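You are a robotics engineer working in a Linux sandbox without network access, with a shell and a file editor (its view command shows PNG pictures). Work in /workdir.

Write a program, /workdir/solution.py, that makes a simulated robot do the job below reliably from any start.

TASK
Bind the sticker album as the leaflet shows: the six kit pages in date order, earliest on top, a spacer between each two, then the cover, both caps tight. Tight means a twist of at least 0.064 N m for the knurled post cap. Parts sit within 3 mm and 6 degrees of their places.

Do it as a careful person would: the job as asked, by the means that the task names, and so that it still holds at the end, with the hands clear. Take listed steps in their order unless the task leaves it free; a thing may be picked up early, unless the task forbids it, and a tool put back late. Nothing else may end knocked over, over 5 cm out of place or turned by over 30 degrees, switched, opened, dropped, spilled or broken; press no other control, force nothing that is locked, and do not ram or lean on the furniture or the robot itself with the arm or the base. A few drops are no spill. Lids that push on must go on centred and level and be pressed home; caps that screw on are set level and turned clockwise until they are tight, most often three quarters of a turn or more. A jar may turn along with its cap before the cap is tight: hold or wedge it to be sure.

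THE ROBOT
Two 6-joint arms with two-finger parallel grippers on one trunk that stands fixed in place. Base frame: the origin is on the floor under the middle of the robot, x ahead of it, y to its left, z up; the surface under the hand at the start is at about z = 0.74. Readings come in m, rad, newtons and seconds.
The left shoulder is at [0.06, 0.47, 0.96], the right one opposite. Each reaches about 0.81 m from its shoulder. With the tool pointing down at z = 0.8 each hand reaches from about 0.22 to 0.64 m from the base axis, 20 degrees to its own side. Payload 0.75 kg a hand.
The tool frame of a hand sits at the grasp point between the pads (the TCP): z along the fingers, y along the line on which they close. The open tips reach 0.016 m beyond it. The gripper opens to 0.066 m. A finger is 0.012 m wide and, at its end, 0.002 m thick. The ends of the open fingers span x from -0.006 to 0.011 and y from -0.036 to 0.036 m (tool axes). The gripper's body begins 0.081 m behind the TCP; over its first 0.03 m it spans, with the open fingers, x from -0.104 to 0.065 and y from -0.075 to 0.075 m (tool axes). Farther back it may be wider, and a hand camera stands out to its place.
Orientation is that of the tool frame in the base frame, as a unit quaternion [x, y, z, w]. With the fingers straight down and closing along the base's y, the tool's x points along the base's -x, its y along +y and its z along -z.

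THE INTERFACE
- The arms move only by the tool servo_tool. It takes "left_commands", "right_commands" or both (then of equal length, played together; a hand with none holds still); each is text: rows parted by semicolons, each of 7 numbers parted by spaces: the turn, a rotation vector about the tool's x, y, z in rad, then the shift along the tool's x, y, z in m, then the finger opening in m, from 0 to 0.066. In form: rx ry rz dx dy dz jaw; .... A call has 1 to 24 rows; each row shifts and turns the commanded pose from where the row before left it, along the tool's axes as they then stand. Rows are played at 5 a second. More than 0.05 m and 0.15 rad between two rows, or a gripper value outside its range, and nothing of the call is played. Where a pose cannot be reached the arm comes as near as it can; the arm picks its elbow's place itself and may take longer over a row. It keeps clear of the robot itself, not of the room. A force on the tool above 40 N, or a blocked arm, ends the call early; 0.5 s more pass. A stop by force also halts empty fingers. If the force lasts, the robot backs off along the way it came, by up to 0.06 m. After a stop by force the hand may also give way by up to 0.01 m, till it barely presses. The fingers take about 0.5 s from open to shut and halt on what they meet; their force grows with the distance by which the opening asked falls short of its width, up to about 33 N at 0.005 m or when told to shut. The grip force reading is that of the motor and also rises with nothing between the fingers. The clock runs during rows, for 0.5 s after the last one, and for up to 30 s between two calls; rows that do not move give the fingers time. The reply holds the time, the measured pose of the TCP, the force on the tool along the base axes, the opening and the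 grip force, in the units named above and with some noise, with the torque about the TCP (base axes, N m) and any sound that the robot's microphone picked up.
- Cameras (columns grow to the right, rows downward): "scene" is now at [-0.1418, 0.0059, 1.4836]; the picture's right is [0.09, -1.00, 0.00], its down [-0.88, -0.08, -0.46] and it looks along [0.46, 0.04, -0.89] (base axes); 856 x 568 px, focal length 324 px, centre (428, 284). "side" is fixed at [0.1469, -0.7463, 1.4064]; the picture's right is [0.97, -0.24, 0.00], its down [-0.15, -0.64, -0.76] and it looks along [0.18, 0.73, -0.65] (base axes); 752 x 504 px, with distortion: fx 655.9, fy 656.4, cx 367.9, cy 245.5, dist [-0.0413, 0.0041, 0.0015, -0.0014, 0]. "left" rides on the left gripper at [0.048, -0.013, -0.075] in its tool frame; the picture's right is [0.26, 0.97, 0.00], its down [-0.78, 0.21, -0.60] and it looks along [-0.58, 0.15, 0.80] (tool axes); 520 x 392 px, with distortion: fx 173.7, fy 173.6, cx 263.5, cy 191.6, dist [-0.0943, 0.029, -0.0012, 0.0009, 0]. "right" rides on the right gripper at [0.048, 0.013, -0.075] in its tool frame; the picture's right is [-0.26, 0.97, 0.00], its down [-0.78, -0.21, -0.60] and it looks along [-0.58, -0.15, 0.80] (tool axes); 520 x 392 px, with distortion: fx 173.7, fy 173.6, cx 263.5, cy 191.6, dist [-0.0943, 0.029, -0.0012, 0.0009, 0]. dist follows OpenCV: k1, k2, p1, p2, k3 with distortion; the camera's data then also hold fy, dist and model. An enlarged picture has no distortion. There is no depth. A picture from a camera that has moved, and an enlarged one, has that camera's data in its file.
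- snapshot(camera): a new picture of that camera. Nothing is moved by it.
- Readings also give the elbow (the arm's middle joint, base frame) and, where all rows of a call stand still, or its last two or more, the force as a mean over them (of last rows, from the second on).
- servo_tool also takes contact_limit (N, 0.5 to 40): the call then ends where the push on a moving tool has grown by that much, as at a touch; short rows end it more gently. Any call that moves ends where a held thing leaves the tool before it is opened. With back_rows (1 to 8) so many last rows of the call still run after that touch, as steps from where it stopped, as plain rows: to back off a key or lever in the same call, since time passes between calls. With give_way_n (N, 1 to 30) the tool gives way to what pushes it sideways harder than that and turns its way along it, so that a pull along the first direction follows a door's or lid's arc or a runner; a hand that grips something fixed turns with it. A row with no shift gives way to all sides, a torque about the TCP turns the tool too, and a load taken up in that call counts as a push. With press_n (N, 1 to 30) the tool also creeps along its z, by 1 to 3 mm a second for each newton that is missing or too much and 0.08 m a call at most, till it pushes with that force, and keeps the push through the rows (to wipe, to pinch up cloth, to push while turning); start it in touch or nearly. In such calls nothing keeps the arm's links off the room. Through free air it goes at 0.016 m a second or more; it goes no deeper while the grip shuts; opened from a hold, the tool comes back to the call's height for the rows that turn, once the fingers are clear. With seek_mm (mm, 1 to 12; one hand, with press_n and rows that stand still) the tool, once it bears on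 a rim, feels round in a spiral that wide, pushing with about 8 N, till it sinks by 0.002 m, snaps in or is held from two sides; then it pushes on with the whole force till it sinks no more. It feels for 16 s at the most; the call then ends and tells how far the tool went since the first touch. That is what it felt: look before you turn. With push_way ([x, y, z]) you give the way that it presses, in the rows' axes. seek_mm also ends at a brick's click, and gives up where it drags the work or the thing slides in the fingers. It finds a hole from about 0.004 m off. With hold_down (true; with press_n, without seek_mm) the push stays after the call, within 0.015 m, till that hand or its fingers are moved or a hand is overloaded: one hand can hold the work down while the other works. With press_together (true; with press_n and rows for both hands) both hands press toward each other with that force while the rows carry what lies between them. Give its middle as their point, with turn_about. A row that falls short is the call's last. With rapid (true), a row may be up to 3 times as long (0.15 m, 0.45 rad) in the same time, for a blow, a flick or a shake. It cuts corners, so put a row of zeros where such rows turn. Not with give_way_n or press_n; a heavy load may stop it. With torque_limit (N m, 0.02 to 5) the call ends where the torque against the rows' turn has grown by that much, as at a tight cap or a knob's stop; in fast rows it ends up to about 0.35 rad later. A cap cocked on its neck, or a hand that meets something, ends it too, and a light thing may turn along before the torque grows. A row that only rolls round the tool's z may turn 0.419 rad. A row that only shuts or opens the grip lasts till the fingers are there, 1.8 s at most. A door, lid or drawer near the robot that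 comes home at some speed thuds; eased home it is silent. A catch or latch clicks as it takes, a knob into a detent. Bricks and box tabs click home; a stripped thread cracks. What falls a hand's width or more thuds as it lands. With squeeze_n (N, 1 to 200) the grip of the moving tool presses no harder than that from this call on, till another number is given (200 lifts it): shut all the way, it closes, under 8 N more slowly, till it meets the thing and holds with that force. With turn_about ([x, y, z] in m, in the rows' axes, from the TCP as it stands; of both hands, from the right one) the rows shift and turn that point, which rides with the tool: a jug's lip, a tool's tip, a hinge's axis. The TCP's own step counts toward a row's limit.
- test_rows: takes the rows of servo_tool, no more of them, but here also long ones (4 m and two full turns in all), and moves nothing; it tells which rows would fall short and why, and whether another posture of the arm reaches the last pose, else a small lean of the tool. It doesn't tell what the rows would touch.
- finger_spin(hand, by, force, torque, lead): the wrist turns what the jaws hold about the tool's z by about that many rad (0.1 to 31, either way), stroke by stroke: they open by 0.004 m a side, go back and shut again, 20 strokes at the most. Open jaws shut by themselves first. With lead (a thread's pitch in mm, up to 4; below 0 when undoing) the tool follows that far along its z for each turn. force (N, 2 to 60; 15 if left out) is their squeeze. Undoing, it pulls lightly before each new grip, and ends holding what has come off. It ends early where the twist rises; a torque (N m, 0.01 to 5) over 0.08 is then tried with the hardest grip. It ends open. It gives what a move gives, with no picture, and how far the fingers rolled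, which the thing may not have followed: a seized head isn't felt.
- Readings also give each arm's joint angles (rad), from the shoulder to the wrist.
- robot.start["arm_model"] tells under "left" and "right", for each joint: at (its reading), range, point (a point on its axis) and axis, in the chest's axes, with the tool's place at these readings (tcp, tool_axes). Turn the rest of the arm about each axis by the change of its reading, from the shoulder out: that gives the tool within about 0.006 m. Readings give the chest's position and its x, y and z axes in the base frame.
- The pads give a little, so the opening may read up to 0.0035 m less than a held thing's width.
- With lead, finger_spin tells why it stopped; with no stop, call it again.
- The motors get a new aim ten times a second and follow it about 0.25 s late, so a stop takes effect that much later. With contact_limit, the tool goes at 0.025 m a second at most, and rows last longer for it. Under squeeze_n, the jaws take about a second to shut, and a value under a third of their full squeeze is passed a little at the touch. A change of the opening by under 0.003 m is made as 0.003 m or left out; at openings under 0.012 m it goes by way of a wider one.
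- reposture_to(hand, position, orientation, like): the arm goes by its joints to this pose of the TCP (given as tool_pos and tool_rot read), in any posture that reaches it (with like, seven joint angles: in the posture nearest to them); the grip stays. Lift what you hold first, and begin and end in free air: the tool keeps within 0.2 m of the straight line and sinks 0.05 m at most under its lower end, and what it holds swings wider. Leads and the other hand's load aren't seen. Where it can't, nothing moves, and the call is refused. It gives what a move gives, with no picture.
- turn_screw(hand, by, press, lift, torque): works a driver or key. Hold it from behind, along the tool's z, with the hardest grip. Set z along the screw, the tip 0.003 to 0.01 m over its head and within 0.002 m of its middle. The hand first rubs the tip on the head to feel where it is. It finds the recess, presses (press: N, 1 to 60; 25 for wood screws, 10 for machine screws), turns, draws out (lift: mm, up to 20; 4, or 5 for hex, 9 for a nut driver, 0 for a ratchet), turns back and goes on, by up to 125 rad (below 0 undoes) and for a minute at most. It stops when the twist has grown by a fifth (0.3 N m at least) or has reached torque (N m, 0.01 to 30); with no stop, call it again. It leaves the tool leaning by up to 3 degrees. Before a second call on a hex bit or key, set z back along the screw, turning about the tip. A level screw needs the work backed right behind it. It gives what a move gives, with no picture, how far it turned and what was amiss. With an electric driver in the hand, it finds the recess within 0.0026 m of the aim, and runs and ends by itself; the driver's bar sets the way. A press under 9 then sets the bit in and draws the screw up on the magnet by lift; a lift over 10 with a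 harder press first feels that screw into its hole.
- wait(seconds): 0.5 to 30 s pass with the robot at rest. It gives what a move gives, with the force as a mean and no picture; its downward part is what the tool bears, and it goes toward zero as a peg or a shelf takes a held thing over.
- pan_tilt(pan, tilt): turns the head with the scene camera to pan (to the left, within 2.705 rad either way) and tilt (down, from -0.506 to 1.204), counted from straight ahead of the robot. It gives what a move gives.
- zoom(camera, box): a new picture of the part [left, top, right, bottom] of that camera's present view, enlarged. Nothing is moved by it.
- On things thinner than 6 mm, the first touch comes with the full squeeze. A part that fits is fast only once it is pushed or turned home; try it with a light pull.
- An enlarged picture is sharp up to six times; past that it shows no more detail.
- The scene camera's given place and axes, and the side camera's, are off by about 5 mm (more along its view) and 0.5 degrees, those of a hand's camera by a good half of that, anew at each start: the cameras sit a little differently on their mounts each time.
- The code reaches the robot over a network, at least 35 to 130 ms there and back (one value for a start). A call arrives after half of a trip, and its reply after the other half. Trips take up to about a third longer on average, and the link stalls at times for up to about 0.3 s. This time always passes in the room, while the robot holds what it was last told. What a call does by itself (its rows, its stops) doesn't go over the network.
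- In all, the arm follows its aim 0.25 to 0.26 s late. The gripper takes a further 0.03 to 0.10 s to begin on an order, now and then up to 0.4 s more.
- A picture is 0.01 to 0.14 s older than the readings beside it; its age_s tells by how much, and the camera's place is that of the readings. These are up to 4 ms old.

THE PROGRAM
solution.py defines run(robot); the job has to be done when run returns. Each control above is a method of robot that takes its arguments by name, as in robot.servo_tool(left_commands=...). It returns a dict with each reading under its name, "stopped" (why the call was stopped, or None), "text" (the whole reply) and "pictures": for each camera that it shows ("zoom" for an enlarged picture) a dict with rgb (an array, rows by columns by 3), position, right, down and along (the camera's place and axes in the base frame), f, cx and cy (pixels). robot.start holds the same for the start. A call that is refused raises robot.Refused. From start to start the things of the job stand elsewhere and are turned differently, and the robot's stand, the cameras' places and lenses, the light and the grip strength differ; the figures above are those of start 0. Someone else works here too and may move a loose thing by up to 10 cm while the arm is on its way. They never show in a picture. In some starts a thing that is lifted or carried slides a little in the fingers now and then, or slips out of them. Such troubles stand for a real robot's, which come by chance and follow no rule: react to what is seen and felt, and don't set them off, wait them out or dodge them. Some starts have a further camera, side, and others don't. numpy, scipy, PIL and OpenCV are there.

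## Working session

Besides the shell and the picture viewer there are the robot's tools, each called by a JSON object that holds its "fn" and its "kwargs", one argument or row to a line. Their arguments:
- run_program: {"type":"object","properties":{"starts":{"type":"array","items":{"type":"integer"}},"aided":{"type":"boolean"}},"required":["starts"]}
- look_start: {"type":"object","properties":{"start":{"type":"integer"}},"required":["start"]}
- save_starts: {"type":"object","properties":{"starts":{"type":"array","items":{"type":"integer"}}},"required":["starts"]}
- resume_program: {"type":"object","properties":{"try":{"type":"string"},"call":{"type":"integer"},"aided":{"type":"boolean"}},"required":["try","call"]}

Start 0 reads:
time: 0.0
left_tool_pos: [0.3623, 0.2082, 1.0034]
left_tool_rot: [0.001, 1.0, 0.004, -0.005]
left_contact_force: [-0.8, 0.0, -0.3]
left_torque: [-0.01, 0.05, 0.0]
left_gripper_width: 0.0659
left_grip_force: 0.1
left_joint angles: [0.712, 0.157, 0.0, 1.56, 0.002, 1.436, 0.71]
left_elbow: [0.14, 0.401, 1.2468]
right_tool_pos: [0.3393, -0.1012, 1.0135]
right_tool_rot: [-0.001, 1.0, -0.005, -0.004]
right_contact_force: [0.1, -1.0, -0.4]
right_torque: [-0.01, -0.01, 0.0]
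right_gripper_width: 0.0659
right_grip_force: 0.0
right_joint angles: [0.923, 0.374, 0.0, 1.21, 0.0, 1.571, 0.92]
right_elbow: [0.1601, -0.3381, 1.2169]
chest position: [-0.0001, -0.0, 0.96]
chest axes: [[1.0, 0.0, 0.0], [0.0, 1.0, 0.0], [0.0, 0.0, 1.0]]
head pan, tilt: [0.091, 1.089]
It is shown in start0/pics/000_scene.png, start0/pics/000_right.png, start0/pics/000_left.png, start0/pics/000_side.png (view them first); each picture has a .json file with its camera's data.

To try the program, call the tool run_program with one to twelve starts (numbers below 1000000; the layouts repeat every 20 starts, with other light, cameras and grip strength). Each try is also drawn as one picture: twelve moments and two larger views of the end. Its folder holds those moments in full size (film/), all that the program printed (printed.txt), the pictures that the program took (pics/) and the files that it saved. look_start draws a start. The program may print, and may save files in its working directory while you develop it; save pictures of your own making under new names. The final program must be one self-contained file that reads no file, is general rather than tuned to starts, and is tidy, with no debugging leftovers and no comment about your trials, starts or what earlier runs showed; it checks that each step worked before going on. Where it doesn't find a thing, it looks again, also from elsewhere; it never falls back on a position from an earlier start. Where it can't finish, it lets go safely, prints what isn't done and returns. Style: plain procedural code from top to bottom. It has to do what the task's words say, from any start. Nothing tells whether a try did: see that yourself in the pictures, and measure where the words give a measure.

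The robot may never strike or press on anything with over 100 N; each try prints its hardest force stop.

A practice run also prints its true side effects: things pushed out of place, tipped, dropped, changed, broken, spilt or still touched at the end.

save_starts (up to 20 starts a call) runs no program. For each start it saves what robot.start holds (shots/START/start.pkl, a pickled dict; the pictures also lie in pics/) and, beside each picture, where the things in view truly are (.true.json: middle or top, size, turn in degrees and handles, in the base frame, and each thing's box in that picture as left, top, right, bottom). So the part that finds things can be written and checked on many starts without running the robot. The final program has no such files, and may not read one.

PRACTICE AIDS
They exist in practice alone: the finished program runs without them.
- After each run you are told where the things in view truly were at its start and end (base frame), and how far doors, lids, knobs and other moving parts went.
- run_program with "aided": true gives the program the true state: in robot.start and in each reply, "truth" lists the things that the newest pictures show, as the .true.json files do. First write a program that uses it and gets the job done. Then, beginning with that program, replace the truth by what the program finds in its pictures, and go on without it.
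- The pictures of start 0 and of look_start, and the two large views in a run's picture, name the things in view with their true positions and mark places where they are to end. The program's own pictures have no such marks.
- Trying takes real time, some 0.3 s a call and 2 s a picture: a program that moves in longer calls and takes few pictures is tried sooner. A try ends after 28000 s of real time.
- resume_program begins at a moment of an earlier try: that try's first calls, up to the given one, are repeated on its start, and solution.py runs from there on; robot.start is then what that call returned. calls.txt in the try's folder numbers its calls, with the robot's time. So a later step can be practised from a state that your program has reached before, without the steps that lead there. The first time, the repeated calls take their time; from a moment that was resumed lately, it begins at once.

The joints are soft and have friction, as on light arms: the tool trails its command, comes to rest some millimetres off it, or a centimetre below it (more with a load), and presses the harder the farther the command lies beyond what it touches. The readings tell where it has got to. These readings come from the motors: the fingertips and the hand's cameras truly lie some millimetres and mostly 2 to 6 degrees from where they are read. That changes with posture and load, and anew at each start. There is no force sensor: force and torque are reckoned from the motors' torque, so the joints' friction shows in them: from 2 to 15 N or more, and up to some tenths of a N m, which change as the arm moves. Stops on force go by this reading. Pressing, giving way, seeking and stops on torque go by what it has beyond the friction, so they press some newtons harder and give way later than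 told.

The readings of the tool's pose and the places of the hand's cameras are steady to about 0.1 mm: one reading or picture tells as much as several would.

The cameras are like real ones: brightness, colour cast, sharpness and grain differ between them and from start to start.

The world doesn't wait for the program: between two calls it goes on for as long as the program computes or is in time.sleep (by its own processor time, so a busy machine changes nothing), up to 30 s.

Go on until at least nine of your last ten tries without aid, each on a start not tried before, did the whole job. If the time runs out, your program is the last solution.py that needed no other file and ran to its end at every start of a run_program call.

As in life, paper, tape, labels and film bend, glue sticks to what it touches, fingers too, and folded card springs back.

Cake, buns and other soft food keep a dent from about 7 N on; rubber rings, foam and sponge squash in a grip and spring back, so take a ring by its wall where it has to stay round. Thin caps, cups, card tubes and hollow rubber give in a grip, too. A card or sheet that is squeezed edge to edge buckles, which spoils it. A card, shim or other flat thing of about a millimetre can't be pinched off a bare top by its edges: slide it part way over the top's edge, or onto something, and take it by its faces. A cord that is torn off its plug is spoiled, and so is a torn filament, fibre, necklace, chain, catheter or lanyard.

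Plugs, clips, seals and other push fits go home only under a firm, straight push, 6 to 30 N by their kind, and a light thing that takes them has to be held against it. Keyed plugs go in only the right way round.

```bash
cd /workdir; ls -laR . | head -50; cat start0/pics/*.json | head -150; nproc; free -g
```

```text
.:
total 16
drwxr-xr-x  4 agent agent 4096 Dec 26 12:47 .
drwxr-xr-x 22 root  root  4096 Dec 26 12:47 ..
drwxr-xr-x  2 agent agent 4096 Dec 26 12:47 pics
drwxr-xr-x  3 agent agent 4096 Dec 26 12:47 start0

./pics:
total 8
drwxr-xr-x 2 agent agent 4096 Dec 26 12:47 .
drwxr-xr-x 4 agent agent 4096 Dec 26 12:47 ..

./start0:
total 12
drwxr-xr-x 3 agent agent 4096 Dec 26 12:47 .
drwxr-xr-x 4 agent agent 4096 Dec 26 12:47 ..
drwxr-xr-x 2 agent agent 4096 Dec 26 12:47 pics

./start0/pics:
total 1960
drwxr-xr-x 2 agent agent   4096 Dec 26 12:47 .
drwxr-xr-x 3 agent agent   4096 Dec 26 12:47 ..
-rw-r--r-- 1 agent agent    276 Jan  1  1970 000_left.json
-rw-r--r-- 1 agent agent 339256 Jan  1  1970 000_left.png
-rw-r--r-- 1 agent agent    278 Jan  1  1970 000_right.json
-rw-r--r-- 1 agent agent 326269 Jan  1  1970 000_right.png
-rw-r--r-- 1 agent agent    197 Jan  1  1970 000_scene.json
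-rw-r--r-- 1 agent agent 668825 Jan  1  1970 000_scene.png
-rw-r--r-- 1 agent agent    277 Jan  1  1970 000_side.json
-rw-r--r-- 1 agent agent 641996 Jan  1  1970 000_side.png
{"position": [0.3139, 0.1946, 1.0779], "right": [-0.2556, 0.9667, 0.0089], "down": [0.7824, 0.2014, 0.5893], "along": [0.5679, 0.1576, -0.8078], "f": 173.7, "cx": 263.5, "cy": 191.6, "fy": 173.6, "dist": [-0.0943, 0.029, -0.0012, 0.0009, 0], "model": "radial", "age_s": 0.056}{"position": [0.2914, -0.0878, 1.0874], "right": [0.2534, 0.9673, -0.013], "down": [0.7812, -0.1967, 0.5925], "along": [0.5704, -0.1603, -0.8055], "f": 173.7, "cx": 263.5, "cy": 191.6, "fy": 173.6, "dist": [-0.0943, 0.029, -0.0012, 0.0009, 0], "model": "radial", "age_s": 0.033}{"position": [-0.1418, 0.0059, 1.4836], "right": [0.09, -0.9959, 0.0], "down": [-0.8828, -0.0797, -0.4629], "along": [0.4611, 0.0416, -0.8864], "f": 323.7, "cx": 428.0, "cy": 284.0, "age_s": 0.035}{"position": [0.1469, -0.7463, 1.4064], "right": [0.9717, -0.2363, 0.0], "down": [-0.1546, -0.636, -0.7561], "along": [0.1786, 0.7346, -0.6545], "f": 655.9, "cx": 367.9, "cy": 245.5, "fy": 656.4, "dist": [-0.0413, 0.0041, 0.0015, -0.0014, 0], "model": "radial", "age_s": 0.038}2
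               total        used        free      shared  buff/cache   available
Mem:               3           0           3           0           0           3
Swap:              0           0           0
```

View /workdir/start0/pics/000_scene.png

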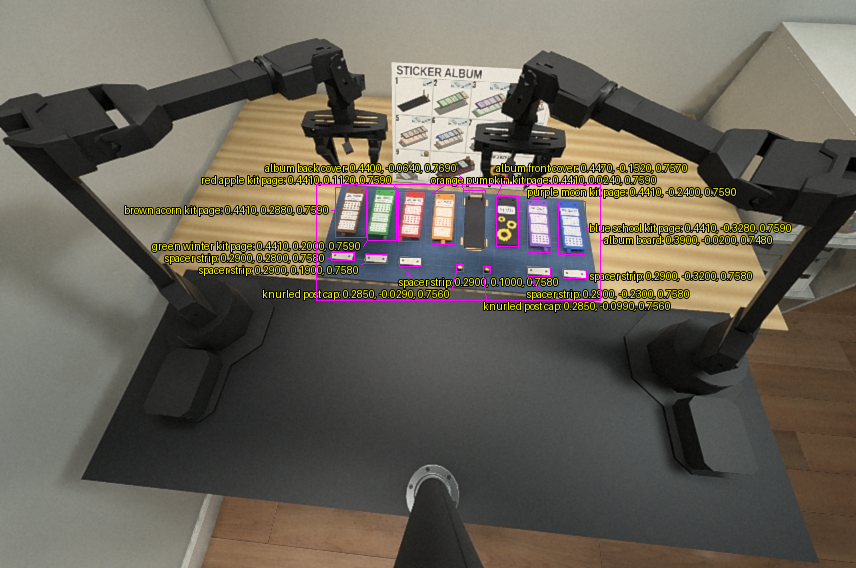

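View /workdir/start0/pics/000_right.png

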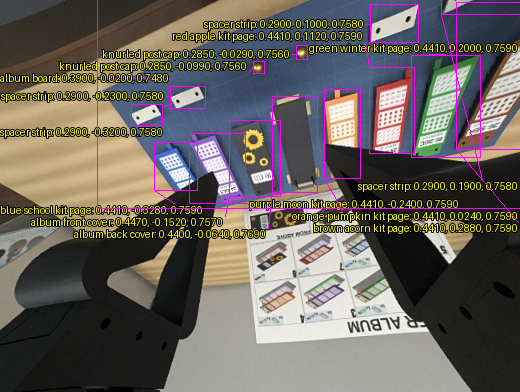

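View /workdir/start0/pics/000_left.png

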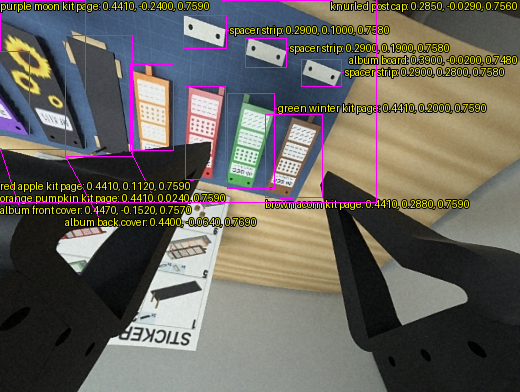

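View /workdir/start0/pics/000_side.png

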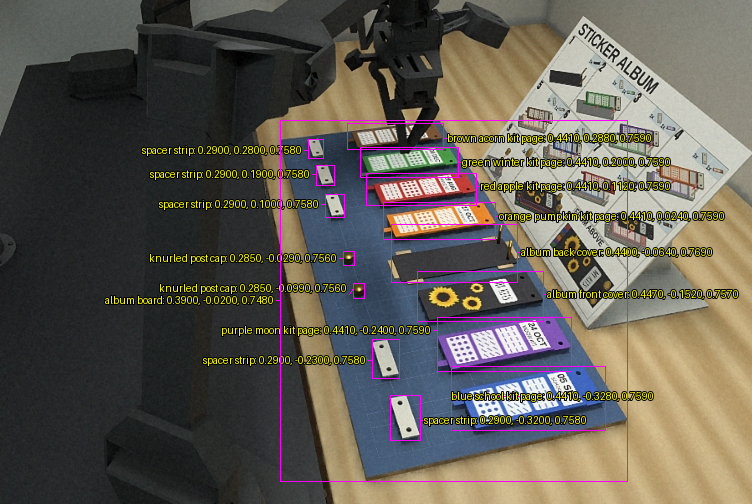

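{"fn": "save_starts", "kwargs": {
  "starts": [0,1,2,3,4,5,6,7,8,9,10,11,12,13,14,15,16,17,18,19]
}}

```text
shots/0: start.pkl, pics/000_scene.true.json, pics/000_right.true.json, pics/000_left.true.json, pics/000_side.true.json
shots/1: start.pkl, pics/000_scene.true.json, pics/000_right.true.json, pics/000_left.true.json, pics/000_side.true.json
shots/2: start.pkl, pics/000_scene.true.json, pics/000_right.true.json, pics/000_left.true.json, pics/000_side.true.json
shots/3: start.pkl, pics/000_scene.true.json, pics/000_right.true.json, pics/000_left.true.json, pics/000_side.true.json
shots/4: start.pkl, pics/000_scene.true.json, pics/000_right.true.json, pics/000_left.true.json, pics/000_side.true.json
shots/5: start.pkl, pics/000_scene.true.json, pics/000_right.true.json, pics/000_left.true.json, pics/000_side.true.json
shots/6: start.pkl, pics/000_scene.true.json, pics/000_right.true.json, pics/000_left.true.json, pics/000_side.true.json
shots/7: start.pkl, pics/000_scene.true.json, pics/000_right.true.json, pics/000_left.true.json, pics/000_side.true.json
shots/8: start.pkl, pics/000_scene.true.json, pics/000_right.true.json, pics/000_left.true.json, pics/000_side.true.json
shots/9: start.pkl, pics/000_scene.true.json, pics/000_right.true.json, pics/000_left.true.json, pics/000_side.true.json
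shots/10: start.pkl, pics/000_scene.true.json, pics/000_right.true.json, pics/000_left.true.json, pics/000_side.true.json
shots/11: start.pkl, pics/000_scene.true.json, pics/000_right.true.json, pics/000_left.true.json, pics/000_side.true.json
shots/12: start.pkl, pics/000_scene.true.json, pics/000_right.true.json, pics/000_left.true.json, pics/000_side.true.json
shots/13: start.pkl, pics/000_scene.true.json, pics/000_right.true.json, pics/000_left.true.json, pics/000_side.true.json
shots/14: start.pkl, pics/000_scene.true.json, pics/000_right.true.json, pics/000_left.true.json, pics/000_side.true.json
shots/15: start.pkl, pics/000_scene.true.json, pics/000_right.true.json, pics/000_left.true.json, pics/000_side.true.json
shots/16: start.pkl, pics/000_scene.true.json, pics/000_right.true.json, pics/000_left.true.json, pics/000_side.true.json
shots/17: start.pkl, pics/000_scene.true.json, pics/000_right.true.json, pics/000_left.true.json, pics/000_side.true.json
shots/18: start.pkl, pics/000_scene.true.json, pics/000_right.true.json, pics/000_left.true.json, pics/000_side.true.json
shots/19: start.pkl, pics/000_scene.true.json, pics/000_right.true.json, pics/000_left.true.json, pics/000_side.true.json
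```

```bash
cd /workdir; ls -R shots/0; cat shots/0/pics/000_scene.true.json; echo; python3 -c "
import pickle
d=pickle.load(open('shots/0/start.pkl','rb'))
for k,v in d.items():
    if k=='pictures':
        for c,p in v.items():
            print(c,{a:(b if a!='rgb' else b.shape) for a,b in p.items()})
    else: print(k,':',v)
"; python3 -V; pip list 2>/dev/null
```

```text
shots/0:
pics
start.pkl

shots/0/pics:
000_left.json
000_left.png
000_left.true.json
000_right.json
000_right.png
000_right.true.json
000_scene.json
000_scene.png
000_scene.true.json
000_side.json
000_side.png
000_side.true.json
{"time_s": 0.0, "things": [{"name": "green winter kit page", "centre": [0.441, 0.2, 0.759], "size": [0.056, 0.178, 0.004], "yaw": -90.0, "tilt": 0, "foot_top_z": [0.757, 0.761], "box": [367, 189, 396, 240]}, {"name": "spacer strip", "centre": [0.29, 0.28, 0.758], "size": [0.056, 0.02, 0.003], "yaw": -90.0, "tilt": 0, "foot_top_z": [0.757, 0.76], "box": [331, 252, 354, 260]}, {"name": "purple moon kit page", "centre": [0.441, -0.24, 0.759], "size": [0.056, 0.178, 0.004], "yaw": -90.0, "tilt": 0, "foot_top_z": [0.757, 0.761], "box": [527, 199, 551, 252]}, {"name": "spacer strip", "centre": [0.29, 0.19, 0.758], "size": [0.056, 0.02, 0.003], "yaw": -90.0, "tilt": 0, "foot_top_z": [0.757, 0.76], "box": [365, 254, 387, 263]}, {"name": "orange pumpkin kit page", "centre": [0.441, 0.024, 0.759], "size": [0.056, 0.178, 0.004], "yaw": -90.0, "tilt": 0, "foot_top_z": [0.757, 0.761], "box": [431, 193, 455, 244]}, {"name": "spacer strip", "centre": [0.29, 0.1, 0.758], "size": [0.056, 0.02, 0.003], "yaw": -90.0, "tilt": 0, "foot_top_z": [0.757, 0.76], "box": [399, 257, 421, 266]}, {"name": "brown acorn kit page", "centre": [0.441, 0.288, 0.759], "size": [0.056, 0.178, 0.004], "yaw": -90.0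, "tilt": 0, "foot_top_z": [0.757, 0.761], "box": [335, 187, 366, 237]}, {"name": "spacer strip", "centre": [0.29, -0.23, 0.758], "size": [0.056, 0.02, 0.003], "yaw": -90.0, "tilt": 0, "foot_top_z": [0.757, 0.76], "box": [527, 267, 550, 276]}, {"name": "blue school kit page", "centre": [0.441, -0.328, 0.759], "size": [0.056, 0.178, 0.004], "yaw": -90.0, "tilt": 0, "foot_top_z": [0.757, 0.761], "box": [558, 201, 585, 254]}, {"name": "spacer strip", "centre": [0.29, -0.32, 0.758], "size": [0.056, 0.02, 0.003], "yaw": -90.0, "tilt": 0, "foot_top_z": [0.757, 0.76], "box": [563, 269, 586, 278]}, {"name": "red apple kit page", "centre": [0.441, 0.112, 0.759], "size": [0.056, 0.178, 0.004], "yaw": -90.0, "tilt": 0, "foot_top_z": [0.757, 0.761], "box": [398, 191, 425, 241]}, {"name": "album front cover", "centre": [0.447, -0.152, 0.757], "size": [0.058, 0.166, 0.006], "yaw": -90.0, "tilt": 0, "foot_top_z": [0.754, 0.76], "box": [496, 196, 518, 246]}, {"name": "knurled post cap", "centre": [0.285, -0.029, 0.756], "size": [0.016, 0.016, 0.014], "yaw": 90.0, "tilt": 0, "foot_top_z": [0.749, 0.762], "box": [456, 264, 463, 271]}, {"name": "knurled post cap", "centre": [0.285, -0.099, 0.756], "size": [0.016, 0.016, 0.014], "yaw": 90.0, "tilt": 0, "foot_top_z": [0.749, 0.762], "box": [483, 266, 490, 273]}, {"name": "album back cover", "centre": [0.44, -0.064, 0.769], "size": [0.058, 0.18, 0.04], "yaw": -90.0, "tilt": 0, "foot_top_z": [0.749, 0.789], "box": [463, 190, 485, 249]}, {"name": "album board", "centre": [0.39, -0.02, 0.748], "size": [0.72, 0.32, 0.017], "yaw": -90.0, "tilt": 0, "foot_top_z": [0.74, 0.757], "box": [316, 184, 600, 300]}]}
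stopped : None
text : time: 0.0
left_tool_pos: [0.3623, 0.2082, 1.0034]
left_tool_rot: [0.001, 1.0, 0.004, -0.005]
left_contact_force: [-0.8, 0.0, -0.3]
left_torque: [-0.01, 0.05, 0.0]
left_gripper_width: 0.0659
left_grip_force: 0.1
left_joint angles: [0.712, 0.157, 0.0, 1.56, 0.002, 1.436, 0.71]
left_elbow: [0.14, 0.401, 1.2468]
right_tool_pos: [0.3393, -0.1012, 1.0135]
right_tool_rot: [-0.001, 1.0, -0.005, -0.004]
right_contact_force: [0.1, -1.0, -0.4]
right_torque: [-0.01, -0.01, 0.0]
right_gripper_width: 0.0659
right_grip_force: 0.0
right_joint angles: [0.923, 0.374, 0.0, 1.21, 0.0, 1.571, 0.92]
right_elbow: [0.1601, -0.3381, 1.2169]
chest position: [-0.0001, -0.0, 0.96]
chest axes: [[1.0, 0.0, 0.0], [0.0, 1.0, 0.0], [0.0, 0.0, 1.0]]
head pan, tilt: [0.091, 1.089]
time : 0.0
left_tool_pos : [0.3623, 0.2082, 1.0034]
left_tool_rot : [0.001, 1.0, 0.004, -0.005]
left_contact_force : [-0.8, 0.0, -0.3]
left_torque : [-0.01, 0.05, 0.0]
left_gripper_width : 0.0659
left_grip_force : 0.1
left_joint angles : [0.712, 0.157, 0.0, 1.56, 0.002, 1.436, 0.71]
left_elbow : [0.14, 0.401, 1.2468]
right_tool_pos : [0.3393, -0.1012, 1.0135]
right_tool_rot : [-0.001, 1.0, -0.005, -0.004]
right_contact_force : [0.1, -1.0, -0.4]
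right_torque : [-0.01, -0.01, 0.0]
right_gripper_width : 0.0659
right_grip_force : 0.0
right_joint angles : [0.923, 0.374, 0.0, 1.21, 0.0, 1.571, 0.92]
right_elbow : [0.1601, -0.3381, 1.2169]
chest position : [-0.0001, -0.0, 0.96]
chest axes : [[1.0, 0.0, 0.0], [0.0, 1.0, 0.0], [0.0, 0.0, 1.0]]
head pan, tilt : [0.091, 1.089]
scene {'position': array([-0.1418,  0.0059,  1.4836]), 'right': array([ 0.09  , -0.9959,  0.    ]), 'down': array([-0.8828, -0.0797, -0.4629]), 'along': array([ 0.4611,  0.0416, -0.8864]), 'f': 323.7, 'cx': 428.0, 'cy': 284.0, 'age_s': 0.035, 'rgb': (568, 856, 3)}
right {'position': array([ 0.2914, -0.0878,  1.0874]), 'right': array([ 0.2534,  0.9673, -0.013 ]), 'down': array([ 0.7812, -0.1967,  0.5925]), 'along': array([ 0.5704, -0.1603, -0.8055]), 'f': 173.7, 'cx': 263.5, 'cy': 191.6, 'fy': 173.6, 'dist': array([-0.0943,  0.029 , -0.0012,  0.0009,  0.    ]), 'model': 'radial', 'age_s': 0.033, 'rgb': (392, 520, 3)}
left {'position': array([0.3139, 0.1946, 1.0779]), 'right': array([-0.2556,  0.9667,  0.0089]), 'down': array([0.7824, 0.2014, 0.5893]), 'along': array([ 0.5679,  0.1576, -0.8078]), 'f': 173.7, 'cx': 263.5, 'cy': 191.6, 'fy': 173.6, 'dist': array([-0.0943,  0.029 , -0.0012,  0.0009,  0.    ]), 'model': 'radial', 'age_s': 0.056, 'rgb': (392, 520, 3)}
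side {'position': array([ 0.1469, -0.7463,  1.4064]), 'right': array([ 0.9717, -0.2363,  0.    ]), 'down': array([-0.1546, -0.636 , -0.7561]), 'along': array([ 0.1786,  0.7346, -0.6545]), 'f': 655.9, 'cx': 367.9, 'cy': 245.5, 'fy': 656.4, 'dist': array([-0.0413,  0.0041,  0.0015, -0.0014,  0.    ]), 'model': 'radial', 'age_s': 0.038, 'rgb': (504, 752, 3)}
arm_model : {'left': {'at': [0.71262, 0.15656, 0.0, 1.56102, 0.00227, 1.43693, 0.71035], 'range': [[-3.05433, 3.05433], [-1.81514, 1.22173], [0.0, 0.0], [0.03491, 3.10669], [-3.05433, 3.05433], [-1.8326, 2.19911], [-3.05433, 3.05433]], 'point': [[0.06, 0.47, -0.048], [0.06, 0.47, 0.0], [0.06, 0.47, 0.0], [0.1399, 0.401, 0.287], [0.2896, 0.2716, 0.2578], [0.3644, 0.2069, 0.2431], [0.3633, 0.2076, 0.1384]], 'axis': [[0.0, 0.0, -1.0], [0.6538, 0.7566, 0.0], [0.0, 0.0, 0.0], [0.6538, 0.7566, 0.0], [-0.7485, 0.6468, 0.1463], [0.6536, 0.7568, -0.0022], [0.0113, -0.0069, 0.9999]], 'slides': [False, False, False, False, False, False, False], 'tcp': [0.3623, 0.2083, 0.0434], 'tool_axes': [[-0.9999, 0.0011, 0.0106], [0.0012, 1.0, 0.0068], [-0.0105, 0.0069, -0.9999]]}, 'right': {'at': [0.92258, 0.37437, 0.0, 1.21004, 0.00017, 1.5708, 0.91996], 'range': [[-3.05433, 3.05433], [-1.81514, 1.22173], [0.0, 0.0], [0.03491, 3.10669], [-3.05433, 3.05433], [-1.8326, 2.19911], [-3.05433, 3.05433]], 'point': [[0.06, -0.47, -0.0481], [0.06, -0.47, 0.0], [0.06, -0.47, 0.0], [0.1597, -0.3384, 0.2575], [0.2804, -0.1789, 0.2547], [0.3408, -0.0992, 0.2534], [0.3399, -0.1003, 0.1486]], 'axis': [[0.0, 0.0, 1.0], [-0.7972, 0.6037, 0.0], [0.0, 0.0, 0.0], [-0.7972, 0.6037, 0.0], [0.6036, 0.7971, -0.0136], [-0.7972, 0.6037, 0.0002], [-0.0083, -0.0107, -0.9999]], 'slides': [False, False, False, False, False, False, False], 'tcp': [0.3392, -0.1014, 0.0536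], 'tool_axes': [[-1.0, -0.0019, 0.0076], [-0.0019, 0.9999, -0.0107], [-0.0075, -0.0107, -0.9999]]}}
Python 3.13.15
```

```bash
cd /workdir; python3 -c "
import json,os
for s in range(20):
    T={}
    L=[]
    seen=set()
    for c in ['scene','side','left','right']:
        f=f'shots/{s}/pics/000_{c}.true.json'
        if not os.path.exists(f): continue
        for t in json.load(open(f))['things']:
            k=(t['name'],tuple(t['centre']))
            if k not in seen:
                seen.add(k); L.append(t)
    print('---',s, os.listdir(f'shots/{s}/pics').__len__())
    for t in sorted(L,key=lambda t:(t['size'][1],-t['centre'][1])):
        print('  ',t['name'],t['centre'],t['size'],t['yaw'],t['foot_top_z'])
" | head -150; python3 -c "
import cv2,scipy,numpy,PIL; print(cv2.__version__,scipy.__version__,numpy.__version__,PIL.__version__)"; fc-list | head; python3 -c "import matplotlib; print(matplotlib.__version__)"; python3 -c "import torch"; python3 -c "import mujoco"; which gcc
```

```text
--- 0 12
   knurled post cap [0.285, -0.029, 0.756] [0.016, 0.016, 0.014] 90.0 [0.749, 0.762]
   knurled post cap [0.285, -0.099, 0.756] [0.016, 0.016, 0.014] 90.0 [0.749, 0.762]
   spacer strip [0.29, 0.28, 0.758] [0.056, 0.02, 0.003] -90.0 [0.757, 0.76]
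   spacer strip [0.29, 0.19, 0.758] [0.056, 0.02, 0.003] -90.0 [0.757, 0.76]
   spacer strip [0.29, 0.1, 0.758] [0.056, 0.02, 0.003] -90.0 [0.757, 0.76]
   spacer strip [0.29, -0.23, 0.758] [0.056, 0.02, 0.003] -90.0 [0.757, 0.76]
   spacer strip [0.29, -0.32, 0.758] [0.056, 0.02, 0.003] -90.0 [0.757, 0.76]
   album front cover [0.447, -0.152, 0.757] [0.058, 0.166, 0.006] -90.0 [0.754, 0.76]
   brown acorn kit page [0.441, 0.288, 0.759] [0.056, 0.178, 0.004] -90.0 [0.757, 0.761]
   green winter kit page [0.441, 0.2, 0.759] [0.056, 0.178, 0.004] -90.0 [0.757, 0.761]
   red apple kit page [0.441, 0.112, 0.759] [0.056, 0.178, 0.004] -90.0 [0.757, 0.761]
   orange pumpkin kit page [0.441, 0.024, 0.759] [0.056, 0.178, 0.004] -90.0 [0.757, 0.761]
   purple moon kit page [0.441, -0.24, 0.759] [0.056, 0.178, 0.004] -90.0 [0.757, 0.761]
   blue school kit page [0.441, -0.328, 0.759] [0.056, 0.178, 0.004] -90.0 [0.757, 0.761]
   album back cover [0.44, -0.064, 0.769] [0.058, 0.18, 0.04] -90.0 [0.749, 0.789]
   album board [0.39, -0.02, 0.748] [0.72, 0.32, 0.017] -90.0 [0.74, 0.757]
--- 1 12
   knurled post cap [0.285, -0.079, 0.756] [0.016, 0.016, 0.014] 90.0 [0.749, 0.762]
   knurled post cap [0.285, -0.149, 0.756] [0.016, 0.016, 0.014] 90.0 [0.749, 0.762]
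   spacer strip [0.29, 0.23, 0.758] [0.056, 0.02, 0.003] -90.0 [0.757, 0.76]
   spacer strip [0.29, 0.14, 0.758] [0.056, 0.02, 0.003] -90.0 [0.757, 0.76]
   spacer strip [0.29, 0.05, 0.758] [0.056, 0.02, 0.003] -90.0 [0.757, 0.76]
   spacer strip [0.29, -0.28, 0.758] [0.056, 0.02, 0.003] -90.0 [0.757, 0.76]
   spacer strip [0.29, -0.37, 0.758] [0.056, 0.02, 0.003] -90.0 [0.757, 0.76]
   album front cover [0.447, -0.202, 0.757] [0.058, 0.166, 0.006] -90.0 [0.754, 0.76]
   brown acorn kit page [0.441, 0.238, 0.759] [0.056, 0.178, 0.004] -90.0 [0.757, 0.761]
   green winter kit page [0.441, 0.15, 0.759] [0.056, 0.178, 0.004] -90.0 [0.757, 0.761]
   red apple kit page [0.441, 0.062, 0.759] [0.056, 0.178, 0.004] -90.0 [0.757, 0.761]
   orange pumpkin kit page [0.441, -0.026, 0.759] [0.056, 0.178, 0.004] -90.0 [0.757, 0.761]
   purple moon kit page [0.441, -0.29, 0.759] [0.056, 0.178, 0.004] -90.0 [0.757, 0.761]
   blue school kit page [0.441, -0.378, 0.759] [0.056, 0.178, 0.004] -90.0 [0.757, 0.761]
   album back cover [0.44, -0.114, 0.769] [0.058, 0.18, 0.04] -90.0 [0.749, 0.789]
   album board [0.39, -0.07, 0.748] [0.72, 0.32, 0.017] -90.0 [0.74, 0.757]
--- 2 12
   knurled post cap [0.335, 0.071, 0.756] [0.016, 0.016, 0.014] 90.0 [0.749, 0.762]
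   knurled post cap [0.335, 0.015, 0.756] [0.016, 0.016, 0.014] -111.0 [0.749, 0.762]
   spacer strip [0.34, 0.38, 0.758] [0.056, 0.02, 0.003] -90.0 [0.757, 0.76]
   spacer strip [0.34, 0.29, 0.758] [0.056, 0.02, 0.003] -90.0 [0.757, 0.76]
   spacer strip [0.34, 0.2, 0.758] [0.056, 0.02, 0.003] -90.0 [0.757, 0.76]
   spacer strip [0.34, -0.13, 0.758] [0.056, 0.02, 0.003] -90.0 [0.757, 0.76]
   spacer strip [0.34, -0.22, 0.758] [0.056, 0.02, 0.003] -90.0 [0.757, 0.76]
   album front cover [0.497, -0.052, 0.757] [0.058, 0.166, 0.006] -90.0 [0.754, 0.76]
   brown acorn kit page [0.491, 0.388, 0.759] [0.056, 0.178, 0.004] -90.0 [0.757, 0.761]
   green winter kit page [0.491, 0.3, 0.759] [0.056, 0.178, 0.004] -90.0 [0.757, 0.761]
   red apple kit page [0.491, 0.212, 0.759] [0.056, 0.178, 0.004] -90.0 [0.757, 0.761]
   orange pumpkin kit page [0.491, 0.124, 0.759] [0.056, 0.178, 0.004] -90.0 [0.757, 0.761]
   purple moon kit page [0.491, -0.14, 0.759] [0.056, 0.178, 0.004] -90.0 [0.757, 0.761]
   blue school kit page [0.491, -0.228, 0.759] [0.056, 0.178, 0.004] -90.0 [0.757, 0.761]
   album back cover [0.49, 0.036, 0.769] [0.058, 0.18, 0.04] -90.0 [0.749, 0.789]
   album board [0.44, 0.08, 0.748] [0.72, 0.32, 0.017] -90.0 [0.74, 0.757]
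--- 3 12
   knurled post cap [0.285, 0.071, 0.756] [0.016, 0.016, 0.014] 90.0 [0.749, 0.762]
   knurled post cap [0.285, 0.001, 0.756] [0.016, 0.016, 0.014] 90.0 [0.749, 0.762]
   spacer strip [0.29, 0.38, 0.758] [0.056, 0.02, 0.003] -90.0 [0.757, 0.76]
   spacer strip [0.29, 0.29, 0.758] [0.056, 0.02, 0.003] -90.0 [0.757, 0.76]
   spacer strip [0.29, 0.2, 0.758] [0.056, 0.02, 0.003] -90.0 [0.757, 0.76]
   spacer strip [0.29, -0.13, 0.758] [0.056, 0.02, 0.003] -90.0 [0.757, 0.76]
   spacer strip [0.29, -0.22, 0.758] [0.056, 0.02, 0.003] -90.0 [0.757, 0.76]
   album front cover [0.447, -0.052, 0.757] [0.058, 0.166, 0.006] -90.0 [0.754, 0.76]
   brown acorn kit page [0.441, 0.388, 0.759] [0.056, 0.178, 0.004] -90.0 [0.757, 0.761]
   green winter kit page [0.441, 0.3, 0.759] [0.056, 0.178, 0.004] -90.0 [0.757, 0.761]
   red apple kit page [0.441, 0.212, 0.759] [0.056, 0.178, 0.004] -90.0 [0.757, 0.761]
   orange pumpkin kit page [0.441, 0.124, 0.759] [0.056, 0.178, 0.004] -90.0 [0.757, 0.761]
   purple moon kit page [0.441, -0.14, 0.759] [0.056, 0.178, 0.004] -90.0 [0.757, 0.761]
   blue school kit page [0.441, -0.228, 0.759] [0.056, 0.178, 0.004] -90.0 [0.757, 0.761]
   album back cover [0.44, 0.036, 0.769] [0.058, 0.18, 0.04] -90.0 [0.749, 0.789]
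   album board [0.39, 0.08, 0.748] [0.72, 0.32, 0.017] -90.0 [0.74, 0.757]
--- 4 12
   knurled post cap [0.285, -0.029, 0.756] [0.016, 0.016, 0.014] 90.0 [0.749, 0.762]
   knurled post cap [0.285, -0.099, 0.756] [0.016, 0.016, 0.014] 90.0 [0.749, 0.762]
   spacer strip [0.29, 0.28, 0.758] [0.056, 0.02, 0.003] -90.0 [0.757, 0.76]
   spacer strip [0.29, 0.19, 0.758] [0.056, 0.02, 0.003] -90.0 [0.757, 0.76]
   spacer strip [0.29, 0.1, 0.758] [0.056, 0.02, 0.003] -90.0 [0.757, 0.76]
   spacer strip [0.29, -0.23, 0.758] [0.056, 0.02, 0.003] -90.0 [0.757, 0.76]
   spacer strip [0.29, -0.32, 0.758] [0.056, 0.02, 0.003] -90.0 [0.757, 0.76]
   album front cover [0.447, -0.152, 0.757] [0.058, 0.166, 0.006] -90.0 [0.754, 0.76]
   brown acorn kit page [0.441, 0.288, 0.759] [0.056, 0.178, 0.004] -90.0 [0.757, 0.761]
   green winter kit page [0.441, 0.2, 0.759] [0.056, 0.178, 0.004] -90.0 [0.757, 0.761]
   red apple kit page [0.441, 0.112, 0.759] [0.056, 0.178, 0.004] -90.0 [0.757, 0.761]
   orange pumpkin kit page [0.441, 0.024, 0.759] [0.056, 0.178, 0.004] -90.0 [0.757, 0.761]
   purple moon kit page [0.441, -0.24, 0.759] [0.056, 0.178, 0.004] -90.0 [0.757, 0.761]
   blue school kit page [0.441, -0.328, 0.759] [0.056, 0.178, 0.004] -90.0 [0.757, 0.761]
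   album back cover [0.44, -0.064, 0.769] [0.058, 0.18, 0.04] -90.0 [0.749, 0.789]
   album board [0.39, -0.02, 0.748] [0.72, 0.32, 0.017] -90.0 [0.74, 0.757]
--- 5 12
   knurled post cap [0.285, -0.029, 0.756] [0.016, 0.016, 0.014] 90.0 [0.749, 0.762]
   knurled post cap [0.284, -0.107, 0.756] [0.016, 0.016, 0.014] -166.0 [0.749, 0.762]
   spacer strip [0.29, 0.28, 0.758] [0.056, 0.02, 0.003] -90.0 [0.757, 0.76]
   spacer strip [0.29, 0.19, 0.758] [0.056, 0.02, 0.003] -90.0 [0.757, 0.76]
   spacer strip [0.29, 0.1, 0.758] [0.056, 0.02, 0.003] -90.0 [0.757, 0.76]
   spacer strip [0.29, -0.23, 0.758] [0.056, 0.02, 0.003] -90.0 [0.757, 0.76]
   spacer strip [0.29, -0.32, 0.758] [0.056, 0.02, 0.003] -90.0 [0.757, 0.76]
   album front cover [0.447, -0.152, 0.757] [0.058, 0.166, 0.006] -90.0 [0.754, 0.76]
   brown acorn kit page [0.441, 0.288, 0.759] [0.056, 0.178, 0.004] -90.0 [0.757, 0.761]
   green winter kit page [0.441, 0.2, 0.759] [0.056, 0.178, 0.004] -90.0 [0.757, 0.761]
   red apple kit page [0.441, 0.112, 0.759] [0.056, 0.178, 0.004] -90.0 [0.757, 0.761]
   orange pumpkin kit page [0.441, 0.024, 0.759] [0.056, 0.178, 0.004] -90.0 [0.757, 0.761]
   purple moon kit page [0.441, -0.24, 0.759] [0.056, 0.178, 0.004] -90.0 [0.757, 0.761]
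   blue school kit page [0.441, -0.328, 0.759] [0.056, 0.178, 0.004] -90.0 [0.757, 0.761]
   album back cover [0.44, -0.064, 0.769] [0.058, 0.18, 0.04] -90.0 [0.749, 0.789]
   album board [0.39, -0.02, 0.748] [0.72, 0.32, 0.017] -90.0 [0.74, 0.757]
--- 6 12
   knurled post cap [0.285, -0.079, 0.756] [0.016, 0.016, 0.014] 90.0 [0.749, 0.762]
   knurled post cap [0.285, -0.149, 0.756] [0.016, 0.016, 0.014] 90.0 [0.749, 0.762]
   spacer strip [0.29, 0.23, 0.758] [0.056, 0.02, 0.003] -90.0 [0.757, 0.76]
   spacer strip [0.29, 0.14, 0.758] [0.056, 0.02, 0.003] -90.0 [0.757, 0.76]
   spacer strip [0.29, 0.05, 0.758] [0.056, 0.02, 0.003] -90.0 [0.757, 0.76]
   spacer strip [0.29, -0.28, 0.758] [0.056, 0.02, 0.003] -90.0 [0.757, 0.76]
   spacer strip [0.29, -0.37, 0.758] [0.056, 0.02, 0.003] -90.0 [0.757, 0.76]
   album front cover [0.447, -0.202, 0.757] [0.058, 0.166, 0.006] -90.0 [0.754, 0.76]
   brown acorn kit page [0.441, 0.238, 0.759] [0.056, 0.178, 0.004] -90.0 [0.757, 0.761]
   green winter kit page [0.441, 0.15, 0.759] [0.056, 0.178, 0.004] -90.0 [0.757, 0.761]
   red apple kit page [0.441, 0.062, 0.759] [0.056, 0.178, 0.004] -90.0 [0.757, 0.761]
   orange pumpkin kit page [0.441, -0.026, 0.759] [0.056, 0.178, 0.004] -90.0 [0.757, 0.761]
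   purple moon kit page [0.441, -0.29, 0.759] [0.056, 0.178, 0.004] -90.0 [0.757, 0.761]
   blue school kit page [0.441, -0.378, 0.759] [0.056, 0.178, 0.004] -90.0 [0.757, 0.761]
   album back cover [0.44, -0.114, 0.769] [0.058, 0.18, 0.04] -90.0 [0.749, 0.789]
   album board [0.39, -0.07, 0.748] [0.72, 0.32, 0.017] -90.0 [0.74, 0.757]
--- 7 12
   knurled post cap [0.285, -0.029, 0.756] [0.016, 0.016, 0.014] 90.0 [0.749, 0.762]
   knurled post cap [0.284, -0.089, 0.756] [0.016, 0.016, 0.014] 75.0 [0.749, 0.762]
   spacer strip [0.29, 0.28, 0.758] [0.056, 0.02, 0.003] -90.0 [0.757, 0.76]
   spacer strip [0.29, 0.19, 0.758] [0.056, 0.02, 0.003] -90.0 [0.757, 0.76]
   spacer strip [0.29, 0.1, 0.758] [0.056, 0.02, 0.003] -90.0 [0.757, 0.76]
   spacer strip [0.29, -0.23, 0.758] [0.056, 0.02, 0.003] -90.0 [0.757, 0.76]
   spacer strip [0.29, -0.32, 0.758] [0.056, 0.02, 0.003] -90.0 [0.757, 0.76]
   album front cover [0.447, -0.152, 0.757] [0.058, 0.166, 0.006] -90.0 [0.754, 0.76]
   brown acorn kit page [0.441, 0.288, 0.759] [0.056, 0.178, 0.004] -90.0 [0.757, 0.761]
   green winter kit page [0.441, 0.2, 0.759] [0.056, 0.178, 0.004] -90.0 [0.757, 0.761]
   red apple kit page [0.441, 0.112, 0.759] [0.056, 0.178, 0.004] -90.0 [0.757, 0.761]
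   orange pumpkin kit page [0.441, 0.024, 0.759] [0.056, 0.178, 0.004] -90.0 [0.757, 0.761]
   purple moon kit page [0.441, -0.24, 0.759] [0.056, 0.178, 0.004] -90.0 [0.757, 0.761]
   blue school kit page [0.441, -0.328, 0.759] [0.056, 0.178, 0.004] -90.0 [0.757, 0.761]
   album back cover [0.44, -0.064, 0.769] [0.058, 0.18, 0.04] -90.0 [0.749, 0.789]
   album board [0.39, -0.02, 0.748] [0.72, 0.32, 0.017] -90.0 [0.74, 0.757]
--- 8 12
   knurled post cap [0.335, -0.029, 0.756] [0.016, 0.016, 0.014] 90.0 [0.749, 0.762]
   knurled post cap [0.335, -0.099, 0.756] [0.016, 0.016, 0.014] 90.0 [0.749, 0.762]
   spacer strip [0.34, 0.28, 0.758] [0.056, 0.02, 0.003] -90.0 [0.757, 0.76]
   spacer strip [0.34, 0.19, 0.758] [0.056, 0.02, 0.003] -90.0 [0.757, 0.76]
   spacer strip [0.34, 0.1, 0.758] [0.056, 0.02, 0.003] -90.0 [0.757, 0.76]
   spacer strip [0.34, -0.23, 0.758] [0.056, 0.02, 0.003] -90.0 [0.757, 0.76]
   spacer strip [0.34, -0.32, 0.758] [0.056, 0.02, 0.003] -90.0 [0.757, 0.76]
   album front cover [0.497, -0.152, 0.757] [0.058, 0.166, 0.006] -90.0 [0.754, 0.76]
   brown acorn kit page [0.491, 0.288, 0.759] [0.056, 0.178, 0.004] -90.0 [0.757, 0.761]
   green winter kit page [0.491, 0.2, 0.759] [0.056, 0.178, 0.004] -90.0 [0.757, 0.761]
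   red apple kit page [0.491, 0.112, 0.759] [0.056, 0.178, 0.004] -90.0 [0.757, 0.761]
   orange pumpkin kit page [0.491, 0.024, 0.759] [0.056, 0.178, 0.004] -90.0 [0.757, 0.761]
   purple moon kit page [0.491, -0.24, 0.759] [0.056, 0.178, 0.004] -90.0 [0.757, 0.761]
4.12.0 1.16.1 2.3.5 12.3.0Traceback (most recent call last):
  File "<string>", line 16, in <module>
    print('  ',t['name'],t['centre'],t['size'],t['yaw'],t['foot_top_z'])
    ~~~~~^^^^^^^^^^^^^^^^^^^^^^^^^^^^^^^^^^^^^^^^^^^^^^^^^^^^^^^^^^^^^^^
BrokenPipeError: [Errno 32] Broken pipe
bash: fc-list: command not found
Traceback (most recent call last):
  File "<string>", line 1, in <module>
    import matplotlib; print(matplotlib.__version__)
    ^^^^^^^^^^^^^^^^^
ModuleNotFoundError: No module named 'matplotlib'
Traceback (most recent call last):
  File "<string>", line 1, in <module>
    import torch
ModuleNotFoundError: No module named 'torch'
which: no gcc in (/usr/local/sbin:/usr/local/bin:/usr/sbin:/usr/bin:/sbin:/bin)
```

```bash
cd /workdir; mkdir -p tmp; python3 -c "
from PIL import Image
ims=[Image.open(f'shots/{s}/pics/000_scene.png').crop((200,20,680,340)) for s in range(20)]
W=Image.new('RGB',(480*4,320*5))
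for i,m in enumerate(ims): W.paste(m,((i%4)*480,(i//4)*320))
W.save('tmp/all.png')
"
```

```text
(no output)
```

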